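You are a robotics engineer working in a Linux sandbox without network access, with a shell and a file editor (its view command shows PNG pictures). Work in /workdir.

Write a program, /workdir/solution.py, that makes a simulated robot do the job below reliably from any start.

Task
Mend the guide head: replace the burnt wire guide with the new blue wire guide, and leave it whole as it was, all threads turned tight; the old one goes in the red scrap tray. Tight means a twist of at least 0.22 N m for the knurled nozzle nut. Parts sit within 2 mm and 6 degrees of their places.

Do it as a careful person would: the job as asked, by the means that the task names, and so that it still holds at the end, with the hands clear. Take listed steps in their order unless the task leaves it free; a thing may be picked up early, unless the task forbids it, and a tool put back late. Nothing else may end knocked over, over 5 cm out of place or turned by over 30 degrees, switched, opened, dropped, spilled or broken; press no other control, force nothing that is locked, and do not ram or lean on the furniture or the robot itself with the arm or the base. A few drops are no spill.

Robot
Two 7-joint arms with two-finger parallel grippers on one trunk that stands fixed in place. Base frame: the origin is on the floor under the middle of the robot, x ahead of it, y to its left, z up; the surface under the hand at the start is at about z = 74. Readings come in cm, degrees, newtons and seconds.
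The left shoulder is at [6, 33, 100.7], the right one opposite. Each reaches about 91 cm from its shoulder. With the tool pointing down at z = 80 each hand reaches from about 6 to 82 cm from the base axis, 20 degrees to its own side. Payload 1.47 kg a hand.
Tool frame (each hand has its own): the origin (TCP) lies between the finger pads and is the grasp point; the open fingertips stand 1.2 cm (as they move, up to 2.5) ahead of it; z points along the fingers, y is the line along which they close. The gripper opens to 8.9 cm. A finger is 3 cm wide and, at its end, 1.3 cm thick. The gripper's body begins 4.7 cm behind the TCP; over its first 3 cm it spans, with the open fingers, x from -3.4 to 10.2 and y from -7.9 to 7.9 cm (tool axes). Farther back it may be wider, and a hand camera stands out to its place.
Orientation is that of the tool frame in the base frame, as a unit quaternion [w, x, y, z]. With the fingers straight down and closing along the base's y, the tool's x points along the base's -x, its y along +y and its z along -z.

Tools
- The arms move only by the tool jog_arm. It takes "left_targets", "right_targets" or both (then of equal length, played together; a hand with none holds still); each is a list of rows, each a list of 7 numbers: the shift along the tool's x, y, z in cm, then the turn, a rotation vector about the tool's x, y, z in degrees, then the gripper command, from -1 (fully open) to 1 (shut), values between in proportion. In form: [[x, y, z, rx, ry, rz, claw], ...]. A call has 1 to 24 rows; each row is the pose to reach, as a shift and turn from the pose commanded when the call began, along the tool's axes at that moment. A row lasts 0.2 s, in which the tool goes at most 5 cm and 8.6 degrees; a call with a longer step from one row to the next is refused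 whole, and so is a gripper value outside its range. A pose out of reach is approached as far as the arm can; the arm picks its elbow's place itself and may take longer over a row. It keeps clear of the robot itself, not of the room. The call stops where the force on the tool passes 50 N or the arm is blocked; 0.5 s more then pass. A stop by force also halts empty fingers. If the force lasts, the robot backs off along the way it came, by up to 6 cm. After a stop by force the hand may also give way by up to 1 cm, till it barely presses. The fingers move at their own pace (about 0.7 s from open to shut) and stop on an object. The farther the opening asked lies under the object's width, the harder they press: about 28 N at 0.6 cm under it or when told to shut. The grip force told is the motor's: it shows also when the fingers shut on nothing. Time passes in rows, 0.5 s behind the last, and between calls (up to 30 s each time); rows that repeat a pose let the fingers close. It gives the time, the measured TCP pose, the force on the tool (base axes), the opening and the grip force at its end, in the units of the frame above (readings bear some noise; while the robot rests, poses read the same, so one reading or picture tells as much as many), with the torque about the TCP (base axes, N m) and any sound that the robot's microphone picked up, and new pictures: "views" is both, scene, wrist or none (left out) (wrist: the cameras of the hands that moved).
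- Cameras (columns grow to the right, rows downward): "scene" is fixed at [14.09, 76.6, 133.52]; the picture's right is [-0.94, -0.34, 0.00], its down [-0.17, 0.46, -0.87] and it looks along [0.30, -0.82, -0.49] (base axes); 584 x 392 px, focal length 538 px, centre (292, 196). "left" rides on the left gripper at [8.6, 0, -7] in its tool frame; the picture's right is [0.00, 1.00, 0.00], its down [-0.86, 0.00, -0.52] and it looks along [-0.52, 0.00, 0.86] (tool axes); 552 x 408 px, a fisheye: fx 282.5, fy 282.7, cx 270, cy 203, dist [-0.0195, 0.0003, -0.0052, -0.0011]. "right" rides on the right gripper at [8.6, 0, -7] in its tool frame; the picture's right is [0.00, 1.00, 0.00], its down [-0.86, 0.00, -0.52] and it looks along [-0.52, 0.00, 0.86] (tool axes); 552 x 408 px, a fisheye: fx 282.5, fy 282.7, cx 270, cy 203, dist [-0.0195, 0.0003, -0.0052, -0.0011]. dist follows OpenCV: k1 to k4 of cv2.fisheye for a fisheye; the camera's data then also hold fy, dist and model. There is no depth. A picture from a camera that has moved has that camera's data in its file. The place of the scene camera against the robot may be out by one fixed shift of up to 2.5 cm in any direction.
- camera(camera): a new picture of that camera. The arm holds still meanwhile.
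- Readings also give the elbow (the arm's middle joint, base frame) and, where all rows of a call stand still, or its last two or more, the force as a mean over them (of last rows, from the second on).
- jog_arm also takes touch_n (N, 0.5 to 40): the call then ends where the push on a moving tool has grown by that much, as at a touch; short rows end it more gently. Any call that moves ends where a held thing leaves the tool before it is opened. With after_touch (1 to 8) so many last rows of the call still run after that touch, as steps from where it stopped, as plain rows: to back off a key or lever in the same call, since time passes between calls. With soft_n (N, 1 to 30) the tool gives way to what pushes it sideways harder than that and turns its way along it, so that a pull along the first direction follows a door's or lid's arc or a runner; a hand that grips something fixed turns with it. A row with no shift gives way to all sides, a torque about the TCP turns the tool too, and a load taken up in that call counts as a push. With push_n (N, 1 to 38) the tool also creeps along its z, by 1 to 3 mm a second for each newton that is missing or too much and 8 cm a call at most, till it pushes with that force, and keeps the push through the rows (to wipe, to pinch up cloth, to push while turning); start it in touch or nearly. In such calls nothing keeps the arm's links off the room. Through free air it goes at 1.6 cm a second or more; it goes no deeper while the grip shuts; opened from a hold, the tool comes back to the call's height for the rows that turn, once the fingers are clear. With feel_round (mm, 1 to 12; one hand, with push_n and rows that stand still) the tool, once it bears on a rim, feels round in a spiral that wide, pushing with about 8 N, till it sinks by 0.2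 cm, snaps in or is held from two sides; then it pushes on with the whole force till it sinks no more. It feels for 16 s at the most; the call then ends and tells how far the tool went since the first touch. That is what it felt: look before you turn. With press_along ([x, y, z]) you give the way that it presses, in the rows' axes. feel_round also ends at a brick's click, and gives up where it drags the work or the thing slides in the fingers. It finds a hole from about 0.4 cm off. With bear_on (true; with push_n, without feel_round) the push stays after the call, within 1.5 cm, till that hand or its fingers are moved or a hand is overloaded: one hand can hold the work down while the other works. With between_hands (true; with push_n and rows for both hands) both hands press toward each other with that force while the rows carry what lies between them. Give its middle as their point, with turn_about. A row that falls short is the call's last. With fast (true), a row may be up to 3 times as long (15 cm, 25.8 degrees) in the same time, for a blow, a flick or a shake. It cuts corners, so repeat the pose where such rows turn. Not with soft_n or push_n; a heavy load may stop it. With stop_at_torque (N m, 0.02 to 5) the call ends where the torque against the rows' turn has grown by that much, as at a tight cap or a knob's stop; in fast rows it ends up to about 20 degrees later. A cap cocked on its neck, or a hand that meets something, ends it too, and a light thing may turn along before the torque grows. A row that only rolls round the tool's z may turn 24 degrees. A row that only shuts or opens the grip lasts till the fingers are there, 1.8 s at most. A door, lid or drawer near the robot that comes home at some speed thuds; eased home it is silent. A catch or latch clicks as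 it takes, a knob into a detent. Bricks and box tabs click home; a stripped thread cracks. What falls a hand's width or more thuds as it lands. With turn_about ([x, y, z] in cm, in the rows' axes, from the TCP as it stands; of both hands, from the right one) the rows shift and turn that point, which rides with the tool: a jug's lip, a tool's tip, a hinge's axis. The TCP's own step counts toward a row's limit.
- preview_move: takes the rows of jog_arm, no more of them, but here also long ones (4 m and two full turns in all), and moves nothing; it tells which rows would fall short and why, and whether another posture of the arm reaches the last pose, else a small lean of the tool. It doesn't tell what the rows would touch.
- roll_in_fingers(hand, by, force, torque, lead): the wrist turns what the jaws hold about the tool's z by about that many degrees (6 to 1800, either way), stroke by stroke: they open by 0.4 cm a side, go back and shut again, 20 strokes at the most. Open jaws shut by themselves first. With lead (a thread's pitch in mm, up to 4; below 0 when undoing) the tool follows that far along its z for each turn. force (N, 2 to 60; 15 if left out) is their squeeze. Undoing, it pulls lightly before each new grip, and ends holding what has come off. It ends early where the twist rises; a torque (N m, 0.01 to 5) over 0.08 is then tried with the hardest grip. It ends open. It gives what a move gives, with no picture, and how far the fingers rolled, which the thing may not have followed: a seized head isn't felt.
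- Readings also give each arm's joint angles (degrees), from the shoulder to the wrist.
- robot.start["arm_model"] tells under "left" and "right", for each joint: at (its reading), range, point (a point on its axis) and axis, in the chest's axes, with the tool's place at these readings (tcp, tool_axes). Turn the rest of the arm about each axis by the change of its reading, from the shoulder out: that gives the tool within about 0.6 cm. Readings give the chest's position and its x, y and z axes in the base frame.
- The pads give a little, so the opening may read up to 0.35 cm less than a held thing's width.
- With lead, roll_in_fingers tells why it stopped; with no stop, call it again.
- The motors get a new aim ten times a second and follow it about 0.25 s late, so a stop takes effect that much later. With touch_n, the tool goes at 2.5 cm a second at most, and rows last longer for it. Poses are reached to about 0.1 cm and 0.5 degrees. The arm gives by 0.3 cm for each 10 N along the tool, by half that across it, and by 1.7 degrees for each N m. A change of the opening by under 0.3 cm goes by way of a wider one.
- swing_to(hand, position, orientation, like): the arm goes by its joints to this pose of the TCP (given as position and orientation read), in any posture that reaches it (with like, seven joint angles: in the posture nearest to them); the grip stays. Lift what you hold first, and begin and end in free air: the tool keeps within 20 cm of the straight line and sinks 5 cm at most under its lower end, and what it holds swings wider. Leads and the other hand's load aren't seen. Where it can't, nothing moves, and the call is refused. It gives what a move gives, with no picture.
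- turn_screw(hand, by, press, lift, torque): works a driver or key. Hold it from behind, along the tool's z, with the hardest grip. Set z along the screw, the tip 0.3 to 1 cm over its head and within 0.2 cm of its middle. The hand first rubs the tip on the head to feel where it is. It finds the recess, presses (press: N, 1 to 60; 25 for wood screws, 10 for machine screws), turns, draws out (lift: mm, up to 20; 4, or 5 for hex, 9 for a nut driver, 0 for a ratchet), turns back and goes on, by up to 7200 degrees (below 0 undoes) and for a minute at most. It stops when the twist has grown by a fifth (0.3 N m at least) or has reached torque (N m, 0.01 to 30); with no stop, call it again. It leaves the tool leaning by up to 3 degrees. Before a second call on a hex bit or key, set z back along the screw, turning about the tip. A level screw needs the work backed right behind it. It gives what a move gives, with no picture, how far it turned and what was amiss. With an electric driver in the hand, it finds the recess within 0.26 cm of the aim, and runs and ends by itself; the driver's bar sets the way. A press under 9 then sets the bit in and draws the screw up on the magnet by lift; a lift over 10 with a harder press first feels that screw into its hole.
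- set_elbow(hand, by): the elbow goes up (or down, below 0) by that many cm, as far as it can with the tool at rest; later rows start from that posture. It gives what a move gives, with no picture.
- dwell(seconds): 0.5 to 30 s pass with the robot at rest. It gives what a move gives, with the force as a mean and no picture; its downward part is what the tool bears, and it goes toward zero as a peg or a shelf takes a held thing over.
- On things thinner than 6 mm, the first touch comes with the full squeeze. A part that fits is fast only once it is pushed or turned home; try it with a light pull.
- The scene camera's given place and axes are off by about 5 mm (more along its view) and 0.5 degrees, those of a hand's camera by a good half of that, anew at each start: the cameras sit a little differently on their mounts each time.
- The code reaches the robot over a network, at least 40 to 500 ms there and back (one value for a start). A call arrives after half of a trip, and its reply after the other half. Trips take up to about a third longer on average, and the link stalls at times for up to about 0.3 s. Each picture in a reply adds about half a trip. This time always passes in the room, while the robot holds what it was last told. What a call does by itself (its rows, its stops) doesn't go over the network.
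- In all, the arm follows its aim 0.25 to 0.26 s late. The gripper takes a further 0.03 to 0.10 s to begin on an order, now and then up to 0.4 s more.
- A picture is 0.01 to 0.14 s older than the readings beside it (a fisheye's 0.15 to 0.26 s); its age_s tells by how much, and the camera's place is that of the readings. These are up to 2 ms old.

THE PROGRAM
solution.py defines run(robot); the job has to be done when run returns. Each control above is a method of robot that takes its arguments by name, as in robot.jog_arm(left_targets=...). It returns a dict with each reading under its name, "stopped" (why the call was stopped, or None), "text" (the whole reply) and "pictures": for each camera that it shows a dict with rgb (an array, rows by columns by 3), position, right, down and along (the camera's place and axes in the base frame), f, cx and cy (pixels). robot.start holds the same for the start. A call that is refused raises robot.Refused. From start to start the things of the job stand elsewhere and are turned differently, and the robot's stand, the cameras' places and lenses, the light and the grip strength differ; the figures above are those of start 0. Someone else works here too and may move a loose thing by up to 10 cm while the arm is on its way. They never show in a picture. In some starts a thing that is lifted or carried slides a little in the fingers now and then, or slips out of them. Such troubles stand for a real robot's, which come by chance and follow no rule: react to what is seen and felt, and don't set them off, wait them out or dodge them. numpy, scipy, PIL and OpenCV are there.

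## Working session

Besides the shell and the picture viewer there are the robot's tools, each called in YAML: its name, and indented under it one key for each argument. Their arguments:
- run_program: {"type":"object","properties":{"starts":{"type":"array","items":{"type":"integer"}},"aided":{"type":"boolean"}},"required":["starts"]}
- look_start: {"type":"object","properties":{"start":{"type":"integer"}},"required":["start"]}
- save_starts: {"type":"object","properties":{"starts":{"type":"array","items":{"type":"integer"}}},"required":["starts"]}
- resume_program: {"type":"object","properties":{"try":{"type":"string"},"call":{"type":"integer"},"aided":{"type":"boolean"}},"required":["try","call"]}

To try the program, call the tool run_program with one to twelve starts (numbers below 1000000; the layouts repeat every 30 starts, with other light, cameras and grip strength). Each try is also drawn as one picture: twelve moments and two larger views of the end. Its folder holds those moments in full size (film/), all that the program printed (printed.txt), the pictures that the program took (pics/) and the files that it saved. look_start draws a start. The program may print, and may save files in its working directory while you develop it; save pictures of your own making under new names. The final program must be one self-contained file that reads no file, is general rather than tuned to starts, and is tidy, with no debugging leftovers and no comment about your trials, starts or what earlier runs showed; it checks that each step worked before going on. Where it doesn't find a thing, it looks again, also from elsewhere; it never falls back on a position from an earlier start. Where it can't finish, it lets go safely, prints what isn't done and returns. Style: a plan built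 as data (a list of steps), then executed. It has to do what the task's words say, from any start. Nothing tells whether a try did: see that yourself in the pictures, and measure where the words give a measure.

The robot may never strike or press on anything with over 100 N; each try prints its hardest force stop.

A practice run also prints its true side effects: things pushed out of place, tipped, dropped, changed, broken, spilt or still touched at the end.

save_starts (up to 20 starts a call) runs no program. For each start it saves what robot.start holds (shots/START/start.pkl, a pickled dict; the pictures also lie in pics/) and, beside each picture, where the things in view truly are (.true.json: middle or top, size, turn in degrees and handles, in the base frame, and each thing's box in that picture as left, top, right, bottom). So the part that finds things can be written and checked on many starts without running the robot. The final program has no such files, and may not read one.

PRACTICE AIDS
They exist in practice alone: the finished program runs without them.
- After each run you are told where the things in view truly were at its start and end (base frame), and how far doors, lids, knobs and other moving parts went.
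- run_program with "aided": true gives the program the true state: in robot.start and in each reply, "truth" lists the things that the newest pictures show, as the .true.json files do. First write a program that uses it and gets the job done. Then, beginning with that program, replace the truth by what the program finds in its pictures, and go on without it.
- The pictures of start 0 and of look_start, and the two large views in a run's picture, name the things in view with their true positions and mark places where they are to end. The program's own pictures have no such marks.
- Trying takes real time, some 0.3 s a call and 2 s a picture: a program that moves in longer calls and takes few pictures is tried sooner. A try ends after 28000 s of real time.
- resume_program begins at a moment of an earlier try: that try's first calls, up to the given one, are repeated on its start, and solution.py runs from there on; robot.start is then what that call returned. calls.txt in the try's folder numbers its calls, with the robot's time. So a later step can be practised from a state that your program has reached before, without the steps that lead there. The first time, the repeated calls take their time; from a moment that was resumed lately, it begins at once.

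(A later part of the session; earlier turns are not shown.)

```bash
cd /workdir; cat src/4_map.py; cat src/build.sh; cat dev/harness.py dev/drops.py dev/d2.py
```

```text
CELL = 0.25


def disc(radius):
    size = 2 * round(radius / CELL) + 1
    return cv2.getStructuringElement(cv2.MORPH_ELLIPSE, (size, size))


def distance_from(mask):
    return ndimage.distance_transform_edt(~mask) * CELL


def depth_in(mask, origin):
    """How much of the shortest way from `origin` to each cell leads through `mask`."""
    distance, nearest = ndimage.distance_transform_edt(~origin, return_indices=True)
    cells = np.indices(mask.shape)
    ways = ((cells + share * (nearest - cells)).round().astype(int) for share in np.linspace(0, 1, 50))
    return CELL * distance * np.mean([mask[tuple(way)] for way in ways], axis=0)


def largest_patch(mask):
    labels, count = ndimage.label(mask)
    return labels == 1 + np.bincount(labels.ravel())[1:].argmax() if count else mask


def rectangle(centre, yaw, half_x, half_y):
    corners = np.array([(-1, -1, 0), (1, -1, 0), (1, 1, 0), (-1, 1, 0)]) * (half_x, half_y, 0)
    return centre + corners @ turn_z(yaw).T


def enclose(points):
    """Middle, size and yaw of the smallest rectangle round level points."""
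    middle, size, yaw = cv2.minAreaRect(points[:, :2].astype(np.float32))
    return np.r_[middle, points[0, 2]], np.array(size), yaw


def surface_points(part, pose):
    """Points round all the rims of a part."""
    first = unit(np.cross(pose.axis, (0.48, 0.64, 0.6)))
    angles = np.radians(np.arange(0, 360, 10))[:, None]
    ring = np.cos(angles) * first + np.sin(angles) * np.cross(pose.axis, first)
    return np.vstack([pose.at(z) + r * ring for r, z, _ in part.outline])


def board_points(view, centre):
    """Where the view shows the blue board, as points at the height of `centre`."""
    grid = level_grid(centre, 60, 0.5)
    blue = view.sample(view.likeness("board"), grid) > 0.5
    return grid[largest_patch(ndimage.binary_opening(blue, iterations=4))]


def find_tray(views, centre):
    """The red tray's middle and the yaw of its long side, or None."""
    grid, found = level_grid(centre, 45, CELL), []
    for view in views:
        redness = view.likeness("red") - view.likeness("burnt")
        red = [view.sample(redness, grid + z * UP) > 0.25 for z in (0, 2.4)]
        patch = largest_patch(ndimage.binary_closing(red[0], iterations=2)
                              & ndimage.binary_closing(red[1], iterations=2))
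        if patch.sum() * CELL ** 2 > 40:
            middle, size, yaw = enclose(grid[patch])
            misfit = abs(max(size) - 9.8) + abs(min(size) - 7.8)
            found.append((misfit, middle, yaw + 90 * (size[0] < size[1])))
    misfit, *tray = min(found, key=lambda entry: entry[0], default=(np.inf,))
    return tray if misfit < 2.5 else None


def shows_tray(view, tray):
    """Whether the view shows red, and no bare ground, where the tray should be."""
    middle, yaw = tray
    floor = middle + (level_grid(np.zeros(3), 1, 0.05) * (4.4, 3.4, 0)) @ turn_z(yaw).T
    red, board, bench = (np.mean([view.sample(view.likeness(colour), floor + z * UP) > 0.5 for z in (0, 2)])
                         for colour in ("red", "board", "bench"))
    return red > 0.3 and board + bench < 0.03


class Ground:
    """The board, the bench and the unnamed things on them, as heights on a grid round the head."""

    def __init__(self, views, head, tray, poses):
        self.grid = level_grid(head.foot, 45, CELL)
        self.z = head.foot[2]
        blue, green = (np.any([view.sample(view.likeness(colour), grid) > 0.5 for view in views], axis=0)
                       for colour, grid in (("board", self.grid), ("bench", self.grid - UP)))
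        middle, size, yaw = enclose(self.grid[largest_patch(ndimage.binary_opening(blue, iterations=4))])
        self.board = self.footprint(rectangle(middle, yaw, *size / 2))
        self.level = np.where(self.board, self.z, self.z - 1).astype(np.float32)
        *plate, thickness = HEAD_BLOCKS[0]
        under_head = self.footprint(rectangle(head.foot, head.yaw, *plate))
        self.solid = cv2.erode(self.level + thickness * under_head, disc(1))
        known = distance_from(under_head) < 1.3
        behind_tray = np.zeros_like(known)
        if tray:
            rim = rectangle(*tray, 5.6, 4.6)
            known |= self.footprint(rim)
            for view in views:
                behind_tray |= self.shadow(np.vstack([rim, rim + 2.6 * UP]), view.origin)
        for part, pose in poses.items():
            points = surface_points(part, pose)
            known |= np.all([self.shadow(points, view.origin) for view in views], axis=0)
        self.taken = ndimage.binary_opening(~(blue | green | known), iterations=2)
        # Things on the board are low; off it they may rise steeply, as the standing leaflet does.
        rise = 1.9 + 2.75 * depth_in(self.taken, self.board).clip(0, 9) * ~behind_tray
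        self.heights = np.where(self.taken, self.z + rise, self.level).astype(np.float32)

    def cells(self, points):
        """Row and column of each point."""
        index = ((points - self.grid[0, 0]) / CELL).round().astype(int).clip(0, len(self.grid) - 1)
        return index[..., 1], index[..., 0]

    def buries(self, points):
        """Whether the points reach well into the bench, the board or the head's foot."""
        return (points[:, 2] - self.solid[self.cells(points)]).min() < -0.5

    def footprint(self, points):
        mask = np.zeros(self.grid.shape[:2], np.uint8)
        cv2.fillConvexPoly(mask, cv2.convexHull(np.c_[self.cells(points)[::-1]].astype(np.int32)), 1)
        return mask > 0

    def shadow(self, points, eye):
        """The cells that `points` hide from `eye`, with a margin."""
        cast = eye + (points - eye) * ((eye[2] - self.z) / (eye[2] - points[:, 2:]))
        return cv2.dilate(self.footprint(cast).astype(np.uint8), disc(0.75)) > 0


def lattice(xs, ys, zs, step):
    ticks = [np.linspace(low, high, int(np.ceil((high - low) / step)) + 1) for low, high in (xs, ys, zs)]
    return np.stack(np.meshgrid(*ticks), -1).reshape(-1, 3)


@lru_cache(maxsize=None)
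def hand_points(opening):
    """Points that fill the fingertips, and points that fill the rest of the hand, in the tool frame."""
    tip, inner = fingertip_reach(opening), opening / 2
    tips = lattice((-1.5, 1.5), (inner, inner + 1.3), (tip - 2.5, tip), 0.5)
    links = lattice((-1.5, 1.5), (inner, inner + 3.2), (-4.7, tip - 2.5), 1.1)
    body = lattice((-3.4, 10.2), (-7.9, 7.9), (-7.7, -4.7), 1.5)
    back = lattice((-5.2, 11.0), (-7.9, 7.9), (-12.0, -8.0), 2.0)
    wrist = lattice((-5.5, 5.5), (-5.5, 5.5), (-28.0, -14.0), 2.8)
    return np.vstack([tips, tips * (1, -1, 1)]), np.vstack([links, links * (1, -1, 1), body, back, wrist])


class Obstacles:
    """The ground with the head, the tray and the given parts on it."""

    def __init__(self, ground, head, tray, poses):
        self.ground = ground
        self.heights = ground.heights.copy()
        self.grown = {}
        for half_x, half_y, height in HEAD_BLOCKS:
            self.add(ground.footprint(rectangle(head.foot, head.yaw, half_x, half_y)), ground.z + height)
        if tray:
            outer, inner = (ground.footprint(rectangle(*tray, 5 - wall, 4 - wall)) for wall in (0, 0.6))
            self.add(outer & ~inner, ground.z + (2.6 if ground.board[outer].all() else 3.3))
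        for part, pose in poses.items():
            points = surface_points(part, pose)
            self.add(ground.footprint(points), points[:, 2].max())

    def add(self, mask, height):
        self.heights[mask] = np.maximum(self.heights[mask], height)

    def gap(self, points, margin):
        """How far the points stay over everything within `margin` of them."""
        if margin not in self.grown:
            self.grown[margin] = cv2.dilate(self.heights, disc(margin))
        return (points[:, 2] - self.grown[margin][self.ground.cells(points)]).min()

    def hand_gap(self, stance, opening, margin):
        tips, rest = (stance.position + points @ stance.axes.T for points in hand_points(round(opening, 1)))
        return min(self.gap(tips, margin), self.gap(rest, margin + 0.5) - 0.3)

    def room(self, stance, opening):
        """The widest sideways margin that the hand has in a stance; 0 if it does not fit."""
        room = 0
        for margin in (0.25, 0.5, 1.0, 1.5):
            if self.hand_gap(stance, opening, margin) < 0:
                break
            room = margin
        return room

    def free_places(self, arm, head):
        """Level places with space round them, the handiest first."""
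        ground = self.ground
        free = distance_from(self.heights > ground.level)
        from_edge = np.maximum(distance_from(ground.board), distance_from(~ground.board))
        from_head = np.linalg.norm((ground.grid - head.foot)[..., :2], axis=2)
        from_shoulder = np.linalg.norm((ground.grid - arm.shoulder)[..., :2], axis=2)
        cost = (from_head + 4 * (6.5 - free).clip(0) + 3 * (4.5 - from_edge).clip(0) + 10 * ~ground.board
                + 3 * (from_shoulder - 63).clip(0) + 3 * (35 - from_shoulder).clip(0))
        cost[(free < 3.5) | (from_edge < 2.5) | (from_head < 11.5) | (from_shoulder > 68)] = np.inf
        while np.isfinite(cost).any():
            cell = np.unravel_index(cost.argmin(), cost.shape)
            yield np.r_[ground.grid[cell][:2], ground.level[cell]]
            cost[np.linalg.norm(ground.grid - ground.grid[cell], axis=2) < 4] = np.inf


def likely_places(part, views, obstacles, count):
    """The places in space where the views agree on a patch of the part's colour and size."""
    ground = obstacles.ground
    weight = np.where(distance_from(ground.board) < 8, 1, 0.6 * (distance_from(~ground.taken) < 2.5))
    weight[ground.grid[..., 0] < 18] = 0  # The robot's own stand.
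    named = np.where(ground.taken, ground.z, obstacles.heights).astype(np.float32)
    highest = cv2.dilate(named, disc(2)) + 3.5
    lowest = cv2.erode(np.where(ground.taken, ground.level, obstacles.heights), disc(1))
    levels, size = ground.z + np.arange(-0.4, 12.5, 0.7), min(part.width, 3) / 2 / CELL
    volume = []
    for z in levels:
        patches = []
        for view in views:
            colour = view.sample(view.likeness(part.colour), ground.grid + (z - ground.z) * UP)
            narrow, wide = (cv2.GaussianBlur(colour, (0, 0), share * size) for share in (0.6, 1.8))
            patches.append(np.sqrt((narrow - wide).clip(0)))
        volume.append(np.sort(patches, axis=0)[-3:].mean(axis=0) * weight * (lowest < z) * (z < highest))
    volume, places = np.array(volume), []
    while len(places) < count and volume.max() > 0.1:
        level, *cell = np.unravel_index(volume.argmax(), volume.shape)
        places.append(np.r_[ground.grid[tuple(cell)][:2], levels[level]])
        near = np.linalg.norm((ground.grid - places[-1])[..., :2], axis=2) < 0.8 + part.radius
        volume[max(level - 4, 0):level + 5, near] = 0
    return places


PITCH_LIMITS = (-62, 33)


@dataclass
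class Grasp:
    """A way to take a part; `put_pitch` is the pitch at which to set it down again."""
    stance: Stance
    opening: float
    width: float
    put_pitch: float
    leaves_upright: bool
    cost: float


def pinches(part, pose, yaw, pitch, lean):
    """Where the fingers can close on a part in one attitude, as (stance, width, weakness)."""
    stance = Stance(np.zeros(3), yaw, pitch)
    if lean is not None and abs(pitch + lean) <= 15:
        reach = fingertip_reach(part.width) - 0.3
        yield stance.shifted(pose.at(part.grip_height + 0.3) - reach * stance.axes[:, 2]), part.width, 0
        return
    points = surface_points(part, pose) @ stance.axes
    low, high = points[:, 1].min(), points[:, 1].max()
    contacts = np.array([points[abs(points[:, 1] - end) < 0.06].mean(axis=0) for end in (low, high)])
    play = 1.5 - abs(contacts[0, 0] - contacts[1, 0]) / 2
    for side in np.array([-1, -0.6, 0, 0.6, 1]) * (play - 0.35):
        for depth in (0.27, 0.5, 0.8):
            tcp = (contacts[:, 0].mean() + side, (low + high) / 2,
                   contacts[:, 2].max() + depth - fingertip_reach(high - low))
            yield stance.shifted(stance.axes @ tcp), high - low, 0.8 - min(depth, play - abs(side))


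def square_attitudes(part, pose, first_yaw):
    """Attitudes with the fingers closing square to the part's axis, and how to set it down then.

    Each is (yaw, pitch, lean, put_pitch, leaves_upright, cost), where `lean` is the part's tilt
    toward the yaw. A part that is upside down is turned onto its side first.
    """
    standing = min(pose.tilt, 180 - pose.tilt) < 7
    for yaw in first_yaw + np.arange(0, 360, 15) if standing else (pose.bearing, pose.bearing + 180):
        lean = np.degrees(np.arctan2(pose.axis @ heading(yaw), pose.axis[2]))
        for pitch in (*range(-60, 31, 5), *PITCH_LIMITS):
            wanted = pitch + lean
            upright = abs(wanted - np.clip(wanted, *PITCH_LIMITS)) < 0.65 * part.tipping_angle
            if not upright:
                wanted = wanted - np.copysign(90, lean) if abs(lean) > 130 else pitch
            put_pitch = np.clip(wanted, *PITCH_LIMITS)
            yield yaw, pitch, lean, put_pitch, upright, 20 * (not upright) + abs(wanted - put_pitch) / 5


def skew_attitudes(pose):
    """Attitudes at any angle to the part's axis; they only get it out of a tight spot."""
    for yaw in pose.bearing + np.arange(0, 360, 15):
        skew = abs(np.sin(2 * np.radians(angle_between(pose.axis, heading(yaw + 90)))))
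        for pitch in (0, -15, 15, -30, 30):
            yield yaw, pitch, None, pitch, False, 40 + 2 * skew


def grasps(part, pose, arm, obstacles, skew=False):
    """The ways to take a part however it lies, the best first: those that can stand it up lead."""
    found = []
    attitudes = skew_attitudes(pose) if skew else square_attitudes(part, pose, arm.yaw_for(pose.foot, 50))
    for yaw, pitch, lean, put_pitch, upright, cost in attitudes:
        cost += abs(pitch) / 20 + (pitch != 0)
        for stance, width, weakness in pinches(part, pose, yaw, pitch, lean):
            if not arm.reaches(stance) or obstacles.hand_gap(stance, width, 0) < -0.3:
                continue
            for slack in (1.6, 0.8):
                room = obstacles.room(stance, width + slack)
                if room:
                    total = cost + 3 * weakness + abs(arm.twist(stance) - 50) / 400 - 2 * min(room, slack)
                    found.append(Grasp(stance, width + slack, width, put_pitch, upright, total))
    return sorted(found, key=lambda grasp: grasp.cost)
#!/bin/bash
cd /workdir; cat src/[0-9]_*.py > mend.py
if [ -n "$1" ]; then cat mend.py "$@" > solution.py; fi


# ---- development harness ----
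import pickle, traceback, time, builtins
_OUT=open('out.txt','w')
def log(*a):
    _OUT.write(' '.join(np.array2string(x,precision=2,suppress_small=True) if isinstance(x,np.ndarray) else (f'{x:.2f}' if isinstance(x,(float,np.floating)) else str(x)) for x in a)+'\n'); _OUT.flush()
def print(*a): log('>>',*a); builtins.print(*a)
_KEYS={'knurled':NUT,'jet':NOZZLE,'retaining':RING,'burnt':OLD_GUIDE,'blue':NEW_GUIDE}
class _Proxy:
    def __init__(s,r): s.r=r; s.start=r.start; s.Refused=r.Refused; s.calls=[]; s.truth={}; s.hook=None; s.note(r.start)
    def note(s,rep):
        for t in rep.get('truth') or []:
            if 'centre' in t and not any(x in t['name'] for x in('case','board','leaf')): s.truth[t['name'].split()[0]]=t
    def __getattr__(s,n):
        def f(**k):
            if s.hook and n=='jog_arm': s.hook(k)
            rep=getattr(s.r,n)(**k); s.note(rep); c=dict(rep)
            c['pictures']={m:{**{a:b for a,b in P.items() if a!='rgb'},'png':cv2.imencode('.png',P['rgb'])[1]} for m,P in (rep.get('pictures') or {}).items()}
            s.calls.append((n,k,c))
            if rep.get('stopped') and 'limit' in rep['stopped']: log('   FORCE STOP',len(s.calls),rep['stopped'])
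            if 'out of reach' in rep.get('text',''): log('   short',len(s.calls),[l for l in rep['text'].split('\n') if 'out of reach' in l][0][-90:])
            return rep
        return f
def _truth(part):
    t=_P.truth.get([k for k in _KEYS if _KEYS[k] is part][0]); return (np.array(t['centre']),t['tilt']) if t else (np.zeros(3),None)
def _wrap(cls,name,before=None,after=None):
    g=getattr(cls,name) if cls else globals()[name]
    def f(*a,**k):
        if before: before(*a,**k)
        t=time.time(); r=g(*a,**k)
        if after: after(r,time.time()-t,*a,**k)
        return r
    setattr(cls,name,f) if cls else globals().__setitem__(name,f)
for _n in {s[0] for s in PLAN}|{'recover'}:
    _wrap(Job,_n,lambda j,*p,_n=_n: log(f'[{len(_P.calls)}] t',j.arm.reading['time_s'],_n,j.arm.side,*[getattr(x,'name','') for x in p]))
def _cmp(part,pose):
    c,t=_truth(part); m=pose.at(part.height/2); return ('at',m,'tilt',round(pose.tilt))+(('err',m-c,'true tilt',t) if t is not None else ())
_wrap(None,'slide_fit',after=lambda r,dt,part,pose,views,d,reach: log(f'    [{len(_P.calls)}] slide',part.name.split()[-1],len(d),reach,'q',r[0],'moved',r[1].foot-pose.foot,*_cmp(part,r[1])[4:]))
_wrap(None,'free_fit',after=lambda r,dt,part,mid,views,sp,keep: log(f'    [{len(_P.calls)}] free',sp,'q',r[0],*_cmp(part,r[1]),'dt',dt))
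_wrap(None,'adjust_head',after=lambda r,dt,head,views,mount,marks,cal: log(f'    [{len(_P.calls)}] head',r[0].foot,float(r[0].yaw),'moved',r[0].foot-head.foot,'n',r[2],*((r[1]-mount,) if cal else ())))
_wrap(None,'spot_head',after=lambda r,dt,*a: log('    spot',r[0],r[1].foot,r[1].yaw))
_wrap(None,'find_tray',after=lambda r,dt,*a: log('    tray',*(r or [None]),_P.truth.get('red',{}).get('centre')))
_wrap(Job,'take',lambda j,part,g: log(f'  [{len(_P.calls)}] take',j.arm.side,g.stance.position,'twist',j.arm.twist(g.stance),'pitch',g.stance.pitch,'put',float(g.put_pitch),g.leaves_upright,'open',g.opening,'cost',float(g.cost)),lambda r,dt,j,*a: log('    hold',j.hold.local.foot,'w',j.arm.held_width))
_wrap(Job,'put',lambda j,st,play: log(f'  [{len(_P.calls)}] put',st.position,'twist',j.arm.twist(st),'pitch',float(st.pitch)))
_wrap(Job,'held_pose',after=lambda r,dt,j,v: log('      held vs seat',r.foot-j.head.seat(j.hold.part).foot,'F',j.arm.read('contact_force')))
_wrap(Job,'twist_home',after=lambda r,dt,j: log('      torque',r,'turned',j.stroke_ends()[1]-j.arm.stance.yaw))
_wrap(Arm,'jog',lambda a,rows,views='none',**k: 'feel_round' in k and log('      FEEL ROUND'))
_run=run
def setup(): pass
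def run(robot):
    global _P
    _P=_Proxy(robot); setup()
    try: _run(_P)
    except Exception:
        log(traceback.format_exc()); builtins.print('EXC',traceback.format_exc()[-400:])
    finally:
        pickle.dump((robot.start,_P.calls),open('calls.pkl','wb'))

# forced drops (development only)
import zlib
def setup():
    seed=zlib.crc32(np.array(_P.start['right_position']).tobytes())+SEED
    rng=np.random.default_rng(seed); state={'job':None,'step':None,'todo':{}}
    for step in DROPS(rng): state['todo'][step]=state['todo'].get(step,0)+1
    for _n in ('set_aside','scrap','fit'):
        _wrap(Job,_n,lambda j,p,_n=_n: state.update(job=j,step=(_n,p),n=0))
    def hook(k):
        j=state['job']
        if not j or not j.hold or not state['todo'].get(state['step']) or 'touch_n' in k or 'push_n' in k: return
        rows=k[j.arm.side+'_targets']; far=np.linalg.norm(rows[-1][:3])
        if far<3 or rows[-1][6]<0.99: return
        if np.linalg.norm(rows[-1][:2])<2 and rng.random()<0.7: return
        if state['step'][0]=='fit' and np.linalg.norm(rows[-1][:2])>5 and rng.random()<0.3: return
        state['todo'][state['step']]-=1
        i=int(rng.integers(0,max(len(rows)-1,1))); i=(0 if state['step'][0]!='fit' else max(len(rows)-3,0)) if rng.random()<0.2 else i; claw=1-2*(j.arm.held_width+0.7)/FULL_OPENING
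        while len(rows)<min(i+7,24): rows.append(list(rows[-1]))
        for r in rows[i:i+3]: r[6]=float(claw)
        log('   DROP',len(_P.calls),state['step'][1].name,'row',i,'of',len(rows),j.arm.position+j.arm.axes@np.array(rows[i][:3]))
    _P.hook=hook
SEED=6
def DROPS(rng):
    S=[('set_aside',NUT),('set_aside',NOZZLE),('set_aside',RING),('scrap',OLD_GUIDE),('fit',NEW_GUIDE),('fit',RING),('fit',NOZZLE),('fit',NUT)]
    return [S[i] for i in rng.permutation(8)[:4]]
```

```bash
cd /workdir; cat src/2_vision.py; ls; cat lc.py; cat sm.py; cat cl.py cq.py
```

```text
def read_pixels(image, pixels):
    return cv2.remap(image, np.ascontiguousarray(pixels, np.float32), None, cv2.INTER_LINEAR)


class View:
    """A hand camera's picture, placed by the tool's position and the camera's mount."""

    def __init__(self, picture, tcp, mount, board_colour=None):
        self.picture = picture
        self.tcp = tcp
        self.board_colour = board_colour
        self.rgb = np.asarray(picture["rgb"], np.float32)
        self.given_axes = np.array([picture[key] for key in ("right", "down", "along")])
        self.fields = {}
        self.place(mount)

    def place(self, mount):
        """`mount` is the shift from the TCP and the turn of the camera, in its own axes."""
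        self.origin = self.tcp + mount[:3] @ self.given_axes
        self.axes = Rotation.from_rotvec(mount[3:], degrees=True).as_matrix() @ self.given_axes

    def project(self, points):
        lens = self.picture
        local = (points - self.origin) @ self.axes.T
        off_axis = np.hypot(local[..., 0], local[..., 1]) + 1e-9
        angle = np.arctan2(off_axis, local[..., 2])
        bent = angle * np.polyval([*lens["dist"][::-1], 1.0], np.minimum(angle, 1.3) ** 2)
        scale = (bent / off_axis)[..., None] * (lens["f"], lens["fy"])
        return local[..., :2] * scale + (lens["cx"], lens["cy"])

    def sample(self, image, points):
        """The values of `image` where a rows x columns array of points shows; 0 outside it."""
        return read_pixels(image, self.project(points))

    @cached_property
    def logs(self):
        red, green, blue = np.log(cv2.GaussianBlur(self.rgb, (0, 0), 0.7) + 4).transpose(2, 0, 1)
        return np.dstack([green, red - green, blue - green])

    def balance(self):
        """Takes the board's colour from this picture, by way of the green bench round it."""
        logs = self.logs[self.logs[..., 0] > 3.6]
        green = logs[logs[:, 1] + logs[:, 2] < -0.14]
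        guess = np.median(green, axis=0) - COLOURS["bench"][0] + COLOURS["board"][0]
        blue = logs[np.linalg.norm((logs - guess)[:, 1:], axis=1) < 0.08]
        self.board_colour = np.median(blue, axis=0) if len(blue) > 2000 else guess
        return self.board_colour

    def likeness(self, colour):
        """How well each pixel fits one of COLOURS, from 0 to 1."""
        if colour not in self.fields:
            mean, spread = COLOURS[colour]
            balanced = self.logs - self.board_colour + COLOURS["board"][0]
            distance = (((balanced - mean) / spread) ** 2).sum(axis=2)
            self.fields[colour] = (1 / (1 + (distance / 4) ** 2)).astype(np.float32)
        return self.fields[colour]

    @cached_property
    def ground_likeness(self):
        return np.max([self.likeness(colour) for colour in ("board", "bench", "red")], axis=0)

    def edges(self, blur):
        """Edges as a field of doubled-angle vectors whose length tends to 1 at strong ones."""
        if blur not in self.fields:
            smooth = cv2.GaussianBlur(self.rgb, (0, 0), 0.7)
            level = cv2.GaussianBlur(self.rgb.mean(axis=2), (0, 0), 4) + 25
            dy, dx = np.gradient(smooth, axis=(0, 1)) / level[..., None]
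            xx, xy, yy = (dx * dx).mean(axis=2), (dx * dy).mean(axis=2), (dy * dy).mean(axis=2)
            strength = xx + yy + 1e-9
            crest = np.maximum(cv2.dilate(strength, np.ones((3, 3), np.uint8)), strength)
            field = np.dstack([xx - yy, 2 * xy]) / (crest + 0.03 ** 2)[..., None]
            if blur:
                field = cv2.GaussianBlur(field, (0, 0), blur) * np.sqrt(1 + blur ** 2)
            self.fields[blur] = field
        return self.fields[blur]


def level_grid(centre, half, step):
    """Points of a level square round `centre`: x along the columns, y along the rows."""
    ticks = np.arange(-round(half / step), round(half / step) + 1) * step
    x, y = np.meshgrid(ticks, ticks)
    return centre + np.dstack([x, y, np.zeros_like(x)])


def match_mark(view, centre, shades, reach, step):
    """Correlation of a round mark with the picture over a level square round `centre`."""
    margin = round(shades[-1][0] / step) * step
    radius = np.linalg.norm(level_grid(np.zeros(3), margin, step), axis=2)
    pattern = np.full(radius.shape, shades[-1][1])
    for edge, shade in shades[-2::-1]:
        pattern += (shade - pattern) * (0.5 + 0.5 * np.tanh((edge - radius) / 0.06))
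    inside = radius <= shades[-1][0]
    pattern = np.where(inside, pattern - pattern[inside].mean(), 0)
    image = view.sample(view.rgb.mean(axis=2), level_grid(centre, reach + margin, step))

    def slide(values, kernel):
        return cv2.matchTemplate(values, kernel.astype(np.float32), cv2.TM_CCORR)

    variance = slide(image ** 2, inside) / inside.sum() - (slide(image, inside) / inside.sum()) ** 2
    noise = 4.0 ** 2
    return slide(image, pattern) / np.sqrt((variance + noise) * inside.sum() * (pattern ** 2).sum())


def find_mark(view, centre, shades, reach):
    """The pixel of a round mark near `centre`, or None."""
    step = 0.03
    reach = round(reach / step) * step
    scores = match_mark(view, centre, shades, reach, step)
    if scores.max() < 0.62:
        return None
    peak = np.maximum(scores - scores.max() + 0.05, 0)
    grid = level_grid(centre, reach, step)
    return view.project((grid * peak[..., None]).sum(axis=(0, 1)) / peak.sum())


@dataclass
class Head:
    foot: np.ndarray
    yaw: float

    def point(self, place):
        return self.foot + turn_z(self.yaw) @ place

    def seat(self, part):
        return Pose(self.foot + part.seat_height * UP, UP)


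def spot_head(view, centre, reach):
    """The best fit of the head's pattern of marks near `centre`, with its score."""
    step, margin = 0.1, 7.0
    maps = {shades: cv2.dilate(match_mark(view, centre + place[2] * UP, shades, reach + margin, step),
                               np.ones((5, 5), np.uint8)).clip(0.2, 1) ** 2
            for place, shades in (HEAD_MARKS[0], HEAD_MARKS[-1])}
    grid = level_grid(centre, reach, step)
    size, best = len(grid), (0.0, None)
    for yaw in range(-90, 90, 2):
        total = 0
        for place, shades in HEAD_MARKS:
            column, row = (((turn_z(yaw) @ place)[:2] + margin) / step).round().astype(int)
            total = total + maps[shades][row:row + size, column:column + size] / len(HEAD_MARKS)
        if total.max() > best[0]:
            best = (total.max(), Head(grid[np.unravel_index(total.argmax(), total.shape)], yaw))
    return best


def adjust_head(head, views, mount, marks, calibrate):
    """Fits the head, and with `calibrate` its height and the mount too, to the marks in views.

    Returns the head, the mount and the number of marks that agree with them.
    """
    start = np.r_[head.foot[:2], head.yaw, head.foot[2], mount]
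    free = len(start) if calibrate else 3
    doubt = np.array([5, 5, 20, 1, 1, 1, 1, 1, 1, 1])[:free]

    def unpack(values):
        values = np.r_[values, start[free:]]
        for view in views:
            view.place(values[4:])
        return Head(values[[0, 1, 3]], values[2]), values[4:]

    def errors(values):
        trial, _ = unpack(values)
        misses = [view.project(trial.point(place)) - pixel for view, place, pixel in sightings]
        return np.r_[np.ravel(misses), (values - start[:free]) / doubt]

    values = start[:free]
    for reach in (1.0, 0.5, 0.3) if calibrate else (0.6, 0.3):
        head, _ = unpack(values)
        sightings = [(view, place, find_mark(view, head.point(place), shades, reach))
                     for view in views for place, shades in marks]
        sightings = [sighting for sighting in sightings if sighting[2] is not None]
        values = least_squares(errors, values, loss="cauchy", f_scale=2 * reach).x
    misses = np.linalg.norm(errors(values)[:-free].reshape(-1, 2), axis=1)
    return (*unpack(values), int((misses < 1.2).sum()))


def visible_shape(part, pose, eye):
    """What `eye` sees of a part, from its middle: edge points, their tangents, coloured points."""
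    away = eye - pose.foot
    eye_z = away @ pose.axis
    front = unit(away - eye_z * pose.axis + 1e-6)
    frame = np.array([front, np.cross(pose.axis, front), pose.axis])
    eye = frame @ away

    def round_axis(radius, height, angles):
        return np.stack(np.broadcast_arrays(radius * np.cos(angles), radius * np.sin(angles), height), -1)

    def circle(radius, spacing):
        return np.linspace(0, 2 * np.pi, round(2 * np.pi * radius / spacing), endpoint=False)

    def seen(points):
        ray = points + np.arange(0.08, 4.5, 0.08)[:, None, None] * unit(eye - points)
        row = (ray[..., 2] / 0.02 + 2.5).astype(int).clip(0, part.section.shape[0] - 1)
        column = (np.hypot(ray[..., 0], ray[..., 1]) / 0.02 + 0.5).astype(int)
        return ~part.section[row, column.clip(0, part.section.shape[1] - 1)].any(axis=0)

    edges, tangents, spots, colours = [], [], [], []
    for (r0, z0, colour), (r1, z1, _) in zip(part.outline, part.outline[1:] + part.outline[:1]):
        angles = circle(r0, 0.3)
        edges.append(round_axis(r0, z0, angles))
        tangents.append(round_axis(1.0, 0.0, angles + np.pi / 2))
        length = np.hypot(r1 - r0, z1 - z0)
        shares = (np.arange(round(length / 0.3)) + 0.5) / max(round(length / 0.3), 1)
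        graze = (r0 + (r1 - r0) * (eye_z - z0) / (z1 - z0)) / eye[0] if z1 > z0 else 2
        for angle in (np.arccos(graze), -np.arccos(graze)) if abs(graze) < 1 else ():
            edges.append(round_axis(r0 + (r1 - r0) * shares, z0 + (z1 - z0) * shares, angle))
            tangents.append(round_axis((r1 - r0) / length + 0 * shares, (z1 - z0) / length, angle))
        for share in shares[::2] + (0.5 * shares[0] if len(shares) > 1 else 0) if colour else ():
            radius = r0 + (r1 - r0) * share
            spots.append(round_axis(radius, z0 + (z1 - z0) * share, circle(radius, 0.5)))
            colours += [colour] * len(spots[-1])
    edges, tangents, spots = np.vstack(edges), np.vstack(tangents), np.vstack(spots)
    edge_seen, spot_seen, middle = seen(edges), seen(spots), part.height / 2 * UP
    return ((edges[edge_seen] - middle) @ frame, tangents[edge_seen] @ frame,
            (spots[spot_seen] - middle) @ frame, np.array(colours)[spot_seen])


def loop_round(points, toward):
    """Points spread evenly just outside the outline that `points` have when seen along `toward`."""
    across = unit(np.cross(toward, (0.48, 0.64, 0.6)))
    angles = np.radians(np.arange(0, 361, 15))[:, None]
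    directions = np.cos(angles) * across + np.sin(angles) * np.cross(toward, across)
    loop = points[(points @ directions.T).argmax(axis=0)] + 0.25 * directions
    way = np.r_[0, np.linalg.norm(np.diff(loop, axis=0), axis=1).cumsum()]
    return np.transpose([np.interp(np.linspace(0, way[-1], 36), way, values) for values in loop.T])


def rate(part, pose, view, shifts, turns, blur):
    """Rates poses shifted and turned from `pose` in two ways.

    First by how well the part's edges and colours show, then by how it stands out from what is round it.
    """
    edges, tangents, spots, colours = visible_shape(part, pose, view.origin)
    middle = pose.at(part.height / 2)
    along = unit(view.project(middle + edges + 0.02 * tangents) - view.project(middle + edges))
    wanted = np.c_[along[:, 1] ** 2 - along[:, 0] ** 2, -2 * along[:, 0] * along[:, 1]]

    def pixels(points):
        turned = points if turns is None else points @ turns.as_matrix().transpose(0, 2, 1)
        return view.project(middle + shifts[:, None] + turned)

    def mean(image, places):
        return read_pixels(image, places).mean(axis=1) if places.size else 0

    inside, outside = pixels(spots), pixels(loop_round(edges, unit(view.origin - middle)))
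    edge = (read_pixels(view.edges(blur), pixels(edges)) * wanted).sum(axis=2).mean(axis=1)
    shown = {colour: mean(view.likeness(colour), inside[:, colours == colour]) for colour in set(colours)}
    elsewhere = np.hstack([inside[:, colours != part.colour], outside])
    by_colour = shown.get(part.colour, 0) - mean(view.likeness(part.colour), elsewhere)
    by_ground = mean(view.ground_likeness, outside) - mean(view.ground_likeness, inside)
    colour = np.minimum(np.mean(list(shown.values()), axis=0), 0.8)
    return edge * (0.2 + colour), 0.3 * by_colour + 0.2 * by_ground


def score(part, pose, views, shifts=np.zeros((1, 3)), turns=None, blur=0, contrast=1):
    """The mean over `views` of both ratings; `contrast` is the weight of the second."""
    ratings = np.mean([rate(part, pose, view, shifts, turns, blur) for view in views], axis=0)
    return ratings[0] + contrast * ratings[1]


def best_shift(part, pose, views, directions, reach, step, **options):
    """The best pose on a lattice spanned by `directions` round `pose`, with its score."""
    ticks = np.arange(-round(reach / step), round(reach / step) + 1) * step
    lattice = np.stack(np.meshgrid(*[ticks] * len(directions)), -1).reshape(-1, len(directions))
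    shifts = lattice @ np.array(directions)
    scores = score(part, pose, views, shifts, **options)
    return scores.max(), Pose(pose.foot + shifts[scores.argmax()], pose.axis)


def slide_fit(part, pose, views, directions, reach):
    """Fits a part that can only have moved along `directions`, by at most `reach`."""
    _, pose = best_shift(part, pose, views, directions, reach, 0.1, blur=1, contrast=0.5)
    _, pose = best_shift(part, pose, views, directions, 0.15, 0.015, contrast=0)
    return score(part, pose, views)[0], pose


def polish(part, pose, views, rounds):
    """Improves place and axis by random trials; `rounds` holds (spread, blur) for each round."""
    random = np.random.default_rng(0)
    for spread, blur in rounds:
        trials = random.normal(size=(150, 6)) * spread
        trials[0] = 0
        turns = Rotation.from_rotvec(40 * trials[:, 3:], degrees=True)
        scores = score(part, pose, views, trials[:, :3], turns, blur)
        best = trials[np.argsort(scores)[-4:]].mean(axis=0)
        axis = Rotation.from_rotvec(40 * best[3:], degrees=True).apply(pose.axis)
        pose = Pose(pose.at(part.height / 2) + best[:3] - part.height / 2 * axis, axis)
    return score(part, pose, views)[0], pose


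def all_axes(spacing):
    axes = [UP, -UP]
    for tilt in np.radians(np.arange(1, 7) * 180 / 7):
        for turn in np.linspace(0, 2 * np.pi, round(360 * np.sin(tilt) / spacing), endpoint=False):
            axes.append(np.array([np.sin(tilt) * np.cos(turn), np.sin(tilt) * np.sin(turn), np.cos(tilt)]))
    return axes


def free_fit(part, middle, views, spacing, keep):
    """Fits a part that lies anyhow with its middle near `middle`; gives the score and the pose."""
    poses = [Pose(middle - part.height / 2 * axis, axis) for axis in all_axes(spacing)]
    rough = [best_shift(part, pose, views, np.eye(3), 0.9, 0.3, blur=2) for pose in poses]
    chosen = rough[:2] + sorted(rough[2:], key=lambda fit: -fit[0])[:keep]
    rounds = [(0.2, 2), (0.15, 1), (0.1, 1), (0.07, 1), (0.05, 0)]
    _, pose = max((polish(part, pose, views, rounds) for _, pose in chosen), key=lambda fit: fit[0])
    return polish(part, pose, views, [(0.06, 0), (0.04, 0), (0.03, 0), (0.02, 0)])
bench.pkl
bench.py
benchres.pkl
bend.py
cl.py
cov.py
cq.py
cr.py
cs.py
dev
ev.py
jp.py
lc.py
lg.py
lp.py
mend.py
mend_v5.py
mkbench.py
mont.py
ns.py
nutposes.pkl
nuts.pkl
o1.py
o2.py
o3.py
o4.py
pics
rr.py
runs
shots
sl.py
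sm.py
solution.py
src
src_v1
src_v2
src_v3
src_v4
src_v5
start0
t1.py
t10.py
t11.py
t12.py
t13.py
t14.py
t15.py
t16.py
t17.py
t2.py
t3.py
t4.py
t5.py
t6.py
t7.py
t8.py
t9.py
tab.py
vv.py
from mend import *
import pickle,re
from PIL import Image
from mont import mont
np.set_printoptions(precision=2,suppress=True,linewidth=200)
KEYS={'knurled':NUT,'jet':NOZZLE,'retaining':RING,'burnt':OLD_GUIDE,'blue':NEW_GUIDE}
class R: pass
def load(d):
    st,calls=pickle.load(open(f'runs/{d}/calls.pkl','rb')); T=open(f'runs/{d}/out.txt').read()
    side=re.findall(r'take (left|right)',T)[-1]
    r=R(); r.start=st; arm=Arm(r,side)
    m=list(re.finditer(r'\[(\d+)\] head \[(.*?)\] (\S+) moved .* n \d+ \[(.*?)\]',T))[-1]; ncal=int(m[1])
    head=Head(np.array(m[2].split(),float),float(m[3])); mount=arm.mount+np.array(m[4].split(),float)
    V={}; truth={}; TR={}
    for i,(n,k,c) in enumerate(calls):
        for t in c.get('truth') or []:
            if 'centre' in t and not any(x in t['name'] for x in('case','board','leaf')): truth[t['name'].split()[0]]=t
        if side in c['pictures']: V[i+1]=(c['pictures'][side],np.array(c[side+'_position'])); TR[i+1]=dict(truth)
    def mk(i,bc=None):
        P,p=V[i]; v=View({**P,'rgb':cv2.imdecode(P['png'],1)},p,mount,bc); v.truth=TR[i]; v.n=i; return v
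    bc=mk([i for i in V if i<=ncal][-7]).balance()
    r.head,r.arm,r.calls,r.ids,r.view,r.T=head,arm,calls,list(V),lambda i: mk(i,bc),T
    r.before=lambda n,k=3: [r.view(i) for i in [i for i in V if i<=n][-k:]]
    return r
def overlay(v,part,pose,half=2.8,size=260,draw=True,field=None):
    c=pose.at(part.height/2); uv=v.project(c); s=size/(2*half*v.picture['f']/np.linalg.norm(c-v.origin))
    src=(255*(v.rgb/255)**0.7).astype(np.uint8) if field is None else np.dstack([(255*field).clip(0,255).astype(np.uint8)]*3)
    M=np.array([[s,0,size/2-s*uv[0]],[0,s,size/2-s*uv[1]]]); im=cv2.warpAffine(src,M,(size,size),flags=cv2.INTER_CUBIC)
    if draw:
        E,T,S,C=visible_shape(part,pose,v.origin)
        for q in (v.project(c+E)-uv)*s+size/2: cv2.circle(im,tuple(int(x) for x in q.round()),1,(255,0,0),-1)
    return im
def grid(rows,f):
    w=max(len(r) for r in rows); Image.fromarray(np.vstack([np.hstack(r+[r[0]*0]*(w-len(r))) for r in rows])).save(f)
def ld(d,side,ncal):
    st,calls=pickle.load(open(f'runs/{d}/calls.pkl','rb')); T=open(f'runs/{d}/out.txt').read()
    r=R(); r.start=st; arm=Arm(r,side); mount=arm.mount; cur=None
    for l in T.split('\n'):
        m=re.search(r'survey (left|right)',l)
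        if m: cur=m[1]
        m=re.search(r'\[(\d+)\] head \[(.*?)\] (\S+) moved .* n \d+( \[(.*?)\])?',l)
        if m and cur==side and int(m[1])<=ncal:
            head=Head(np.array(m[2].split(),float),float(m[3])); cal=bool(m[4])
            if cal: mount=mount+np.array(m[5].split(),float)
    ids=[i+1 for i,(n,k,c) in enumerate(calls) if side in (c.get('pictures') or {})]
    def mk(i,bc=None):
        c=calls[i-1][2]; P=c['pictures'][side]; return View({**P,'rgb':cv2.imdecode(P['png'],1)},np.array(c[side+'_position']),mount,bc)
    S=[i for i in ids if i<=ncal]; S=S[-7:-3] if cal else S[-4:]; bc=mk(S[0]).balance()
    return arm,head,[mk(i,bc) for i in S],lambda n,k=3:[mk(i,bc) for i in [i for i in ids if i<=n][-k:]]
import sys,re,glob
run=sys.argv[1]
for d in sorted(glob.glob(f'runs/{run}_start*')):
    T=open(d+'/out.txt').read().split('\n'); print('==',d, 'left' if any('take left' in l for l in T) else 'right')
    for l in T:
        q=re.search(r'slide \w+ 2 .* q ([\d.]+)',l)
        if l.startswith('>>') or 'FEEL' in l or 'FORCE' in l or 'short' in l or 'Error' in l or 'free 20' in l or (q and float(q[1])<0.26) or ('take' in l and ('pitch 0' not in l or 'True' not in l)) or ('put [' in l and 'pitch 0.00' not in l) or 'DROP' in l or 'WEIGH' in l: print(l[:170])
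    print('   torque',[l.split()[1] for l in T if 'torque' in l and '>>' not in l])
import pickle,numpy as np,sys
d,side,a,b=sys.argv[1],sys.argv[2],int(sys.argv[3]),int(sys.argv[4])
st,calls=pickle.load(open(f'runs/{d}/calls.pkl','rb'))
for i in range(a,b):
    n,k,c=calls[i]
    kk=' '.join(f'{x}={y}' if 'targets' not in x else f'{len(y)}x{np.round(y[-1],1).tolist()}' for x,y in k.items() if x!='views')
    print(i+1,kk,'|',c[side+'_position'],'F',c[side+'_contact_force'],'w',c[side+'_width'],(np.round(c[side+'_joint angles']).astype(int).tolist() if len(sys.argv)>5 else ''),(c['stopped'] or '')[:60],c.get('sound') or '')
import pickle,numpy as np,sys
d,side,a,b=sys.argv[1],sys.argv[2],int(sys.argv[3]),int(sys.argv[4])
st,calls=pickle.load(open(f'runs/{d}/calls.pkl','rb'))
for i in range(a,b):
    n,k,c=calls[i]
    kk=' '.join(f'{x}={y}' if 'targets' not in x else f'{len(y)}x{np.round(y[-1],1).tolist()}' for x,y in k.items() if x!='views')
    print(i+1,kk,'|',c[side+'_position'],'F',c[side+'_contact_force'],'T',c[side+'_torque'][2],'w',c[side+'_width'],(c['stopped'] or '')[:40],c.get('sound') or '')
```

```bash
cd /workdir; ls runs | tail -12; grep -v -e slide -e short runs/033_start17/out.txt | cut -c1-170 | head -150
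```

```text
032_start314
032_start315
032_start316
032_start317
032_start318
032_start319
033_start13
033_start17
033_start2
033_start23
033_start5
033_start8
[0] t 0.00 survey left
    spot 0.76 [33.29 -2.72 75.  ] 0
    [17] head [33.02 -1.98 74.97] -0.04 moved [-0.28  0.74 -0.03] n 53 [ 0.42 -0.51 -0.13  0.16 -0.16 -0.13]
    tray [ 39.99 -22.84  74.97] 138.99 [40.0, -22.6, 76.2]
[17] t 31.70 locate left blue wire guide
    [17] free 40 q 0.51 at [41.15  2.01 76.39] tilt 0 err [ 0.05  0.01 -0.01] true tilt 0 dt 1.32
    [30] free 25 q 0.69 at [41.1   2.01 76.4 ] tilt 0 err [ 0.    0.01 -0.  ] true tilt 0 dt 2.04
[30] t 60.40 unscrew left nozzle nut
  [30] take left [33.02 -1.98 84.67] twist 50.00 pitch 0.00 put 0.00 True open 6.10 cost 0.00
    [38] head [33.06 -2.07 74.97] -0.01 moved [ 0.04 -0.09  0.  ] n 6
    hold [-0.07  0.    2.71] w 4.47
[99] t 172.00 set_aside left nozzle nut
  [99] put [44.52 -4.73 77.69] twist 200.00 pitch 0.00
>> set aside nozzle nut: the part shifted in the fingers
[101] t 177.60 recover left 
  [101] put [44.52 -4.73 77.7 ] twist 200.00 pitch -0.26
[106] t 186.90 survey left
    spot 0.63 [32.86 -2.17 74.97] 0
    [117] head [33.04 -2.01 74.97] 0.07 moved [0.18 0.16 0.  ] n 25
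    tray [ 39.98 -22.78  74.97] 139.40 [40.0, -22.6, 76.2]
[117] t 209.40 set_aside left nozzle nut
[117] t 209.40 locate left nozzle nut
    [117] free 40 q 0.52 at [33.04 -2.02 83.63] tilt 2 err [ 0.04 -0.02 -0.07] true tilt 0 dt 1.60
    [129] free 25 q 0.58 at [33.03 -2.01 83.68] tilt 1 err [ 0.03 -0.01 -0.02] true tilt 0 dt 4.80
>> set aside nozzle nut: the nut is back on its thread
[129] t 232.60 recover left 
[131] t 239.30 survey left
    spot 0.65 [33.04 -1.91 74.97] 0
    [141] head [33.04 -2.01 74.97] 0.06 moved [-0.  -0.1  0. ] n 26
    tray [ 39.96 -22.75  74.97] 139.40 [40.0, -22.6, 76.2]
[141] t 255.10 unscrew left nozzle nut
  [141] take left [33.04 -2.01 85.15] twist 50.00 pitch 0.00 put 0.00 True open 6.10 cost 0.00
    hold [0.04 0.   2.81] w 4.47
[170] t 304.60 set_aside left nozzle nut
  [170] put [44.53 -4.76 77.8 ] twist 245.01 pitch 0.00
   DROP 172 nozzle nut row 2 of 9 [39.91 -3.56 90.8 ]
>> set aside nozzle nut: the part left the fingers
[174] t 313.90 recover left 
[177] t 319.00 survey left
    spot 0.80 [32.84 -2.21 74.97] 0
    [188] head [33.03 -2.   74.97] -0.02 moved [0.19 0.21 0.  ] n 30
    tray [ 39.99 -22.71  74.97] 140.19 [40.0, -22.6, 76.2]
[188] t 340.70 set_aside left nozzle nut
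[188] t 340.70 locate left nozzle nut
    [188] free 40 q 0.38 at [39.87 -3.59 78.41] tilt 7 err [ 0.07 -0.19  1.41] true tilt 22 dt 1.61
    [201] free 25 q 0.60 at [39.82 -3.45 77.  ] tilt 21 err [ 0.02 -0.05  0.  ] true tilt 22 dt 2.74
    [201] free 25 q 0.60 at [39.81 -3.45 77.  ] tilt 20 err [ 0.01 -0.05  0.  ] true tilt 22 dt 2.55
  [201] take left [39.95 -3.46 78.55] twist 225.54 pitch 5 put -15.40 True open 5.20 cost 1.19
    hold [-0.34  0.    2.78] w 4.54
  [217] put [44.46 -5.15 77.74] twist 305.36 pitch -15.40
    [239] free 25 q 0.71 at [44.49 -4.87 76.28] tilt 0 err [-0.01  0.03 -0.02] true tilt 0 dt 2.72
[239] t 438.00 set_aside left jet nozzle
  [239] take left [33.03 -2.   86.88] twist 50.00 pitch 0 put 0.00 True open 4.00 cost -3.00
    [246] head [33.01 -1.98 74.97] -0.04 moved [-0.02  0.01  0.  ] n 8
    hold [0.01 0.   2.97] w 2.40
  [253] put [33.27 10.99 77.94] twist 260.02 pitch 0.00
[263] t 485.30 set_aside left retaining ring
  [263] take left [33.03 -2.   85.45] twist 50.00 pitch 0 put 0.00 True open 4.80 cost -2.00
    [274] head [33.02 -2.01 74.97] -0.03 moved [-0.01 -0.01  0.  ] n 8
    hold [0.02 0.   2.67] w 3.21
  [284] put [ 31.28 -14.98  77.64] twist 170.00 pitch 0.00
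>> set aside retaining ring: the part left the fingers
[288] t 535.20 recover left 
[291] t 540.60 survey left
    spot 0.82 [33.03 -2.1  74.97] -2
    [301] head [33.04 -1.99 74.97] 0.01 moved [0.   0.11 0.  ] n 31
    tray [ 39.95 -22.73  74.97] 139.40 [40.0, -22.6, 76.2]
[301] t 557.50 set_aside left retaining ring
[301] t 557.50 locate left retaining ring
    [301] free 40 q 1.02 at [ 32.29 -11.19  75.52] tilt 2 err [-0.01  0.01  0.02] true tilt 0 dt 1.03
    [314] free 25 q 1.00 at [ 32.27 -11.21  75.52] tilt 1 err [-0.03 -0.01  0.02] true tilt 0 dt 1.85
  [314] take left [ 32.27 -11.21  77.65] twist 140.00 pitch 0 put 0.00 True open 4.80 cost -0.78
    hold [0.02 0.   2.67] w 3.24
  [332] put [ 31.28 -14.96  77.64] twist 170.00 pitch 0.00
[341] t 640.00 scrap left burnt wire guide
  [341] take left [33.04 -1.99 85.77] twist 50.00 pitch 0 put 0.00 True open 2.90 cost -3.00
    [348] head [33.01 -2.01 74.97] -0.05 moved [-0.03 -0.02  0.  ] n 8
    hold [-0.05  0.    4.47] w 1.32
   DROP 360 burnt wire guide row 7 of 14 [ 39.92 -22.77  88.64]
>> scrap burnt wire guide: the part left the fingers
[362] t 676.50 recover left 
[365] t 682.10 survey left
    spot 0.83 [33.04 -2.09 74.97] -2
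    [381] head [33.04 -2.   74.97] -0.01 moved [0.   0.09 0.  ] n 31
    tray [ 39.96 -22.75  74.97] 139.40 [40.0, -22.6, 76.2]
[381] t 709.00 scrap left burnt wire guide
[381] t 709.00 locate left burnt wire guide
    [381] free 40 q 0.16 at [33.05  1.67 80.47] tilt 79 err [ 2.15 41.47  5.07] true tilt 0 dt 1.11
    [381] free 40 q 0.12 at [ 40.78 -17.56  76.07] tilt 88 err [ 9.88 22.24  0.67] true tilt 0 dt 0.99
    [381] free 40 q 0.15 at [ 44.36 -16.37  76.07] tilt 36 err [13.46 23.43  0.67] true tilt 0 dt 0.94
    [381] free 40 q 0.57 at [ 30.96 -39.85  75.49] tilt 5 err [ 0.06 -0.05  0.09] true tilt 0 dt 1.03
    [458] free 25 q 0.77 at [ 31.   -39.75  75.8 ] tilt 130 err [0.1  0.05 0.4 ] true tilt 0 dt 1.81
  [458] take left [ 31.08 -39.4   77.37] twist 147.98 pitch -15 put -55.02 False open 3.60 cost 18.99
[486] t 814.40 recover left 
[488] t 816.60 survey left
    spot 0.82 [33.04 -2.1  74.97] -2
    [499] head [33.04 -2.01 74.97] -0.03 moved [0.   0.08 0.  ] n 31
    tray [ 40.06 -22.86  74.97] 139.64 [40.0, -22.6, 76.2]
[499] t 838.70 scrap left burnt wire guide
  [499] take left [ 31.08 -39.4   77.37] twist 147.98 pitch -15 put -55.02 False open 3.60 cost 18.99
>> scrap burnt wire guide: the hand touched something on its way down
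[506] t 850.70 recover left 
[508] t 853.00 survey left
    spot 0.81 [33.04 -2.11 74.97] -2
    [518] head [33.04 -1.99 74.97] -0.02 moved [-0.    0.12  0.  ] n 31
    tray [ 39.98 -22.72  74.97] 139.76 [40.0, -22.6, 76.2]
[518] t 871.30 scrap left burnt wire guide
  [518] take left [ 31.08 -39.4   77.37] twist 147.98 pitch -15 put -55.02 False open 3.60 cost 18.99
>> scrap burnt wire guide: the hand touched something on its way down
[522] t 881.10 recover left 
[524] t 883.40 survey left
    spot 0.80 [32.84 -2.19 74.97] 0
    [534] head [33.03 -2.01 74.97] 0.04 moved [0.19 0.18 0.  ] n 31
    tray [ 40.03 -22.78  74.97] 139.64 [40.0, -22.6, 76.2]
[534] t 901.70 scrap left burnt wire guide
  [534] take left [ 31.08 -39.4   77.37] twist 147.98 pitch -15 put -55.02 False open 3.60 cost 18.99
>> scrap burnt wire guide: the hand touched something on its way down
[538] t 912.20 recover left 
[540] t 914.40 survey left
    spot 0.84 [33.03 -2.11 74.97] -2
    [562] head [33.03 -2.   74.97] -0.03 moved [0.   0.11 0.  ] n 31
    tray [ 39.96 -22.75  74.97] 139.40 [40.0, -22.6, 76.2]
[562] t 952.50 scrap left burnt wire guide
  [562] take left [ 31.08 -39.4   77.37] twist 147.98 pitch -15 put -55.02 False open 3.60 cost 18.99
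>> scrap burnt wire guide: the hand touched something on its way down
[569] t 968.30 recover left 
[571] t 970.60 survey left
   FORCE STOP 572 stopped in row 3 (right hand): the force on the tool passed its limit at 57 N (the readings are from after the stop) (hand on the other arm); the comman
>> scrap burnt wire guide: the arm met something on its way
[572] t 971.70 recover left 
[573] t 972.80 survey left
   FORCE STOP 574 stopped in row 3 (right hand): the force on the tool passed its limit at 58 N (the readings are from after the stop) (hand on the other arm); the comman
>> scrap burnt wire guide: the arm met something on its way
[574] t 973.90 recover left 
[575] t 974.90 survey left
   FORCE STOP 576 stopped in row 3 (right hand): the force on the tool passed its limit at 60 N (the readings are from after the stop) (hand on the other arm); the comman
>> scrap burnt wire guide: the arm met something on its way
[576] t 976.00 recover left 
[577] t 977.00 survey left
   FORCE STOP 578 stopped in row 3 (right hand): the force on the tool passed its limit at 95 N (the readings are from after the stop) (hand on the other arm); the comman
>> scrap burnt wire guide: the arm met something on its way
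[578] t 978.00 recover left 
[579] t 979.00 survey left
   FORCE STOP 580 stopped in row 2 (right hand): the force on the tool passed its limit at 64 N (the readings are from after the stop) (hand on the other arm); the comman
>> scrap burnt wire guide: the arm met something on its way
[580] t 980.00 recover left 
[581] t 981.00 survey left
   FORCE STOP 582 stopped in row 2 (right hand): the force on the tool passed its limit at 62 N (the readings are from after the stop) (hand on the other arm); the comman
>> scrap burnt wire guide: the arm met something on its way
[582] t 982.00 recover left 
```

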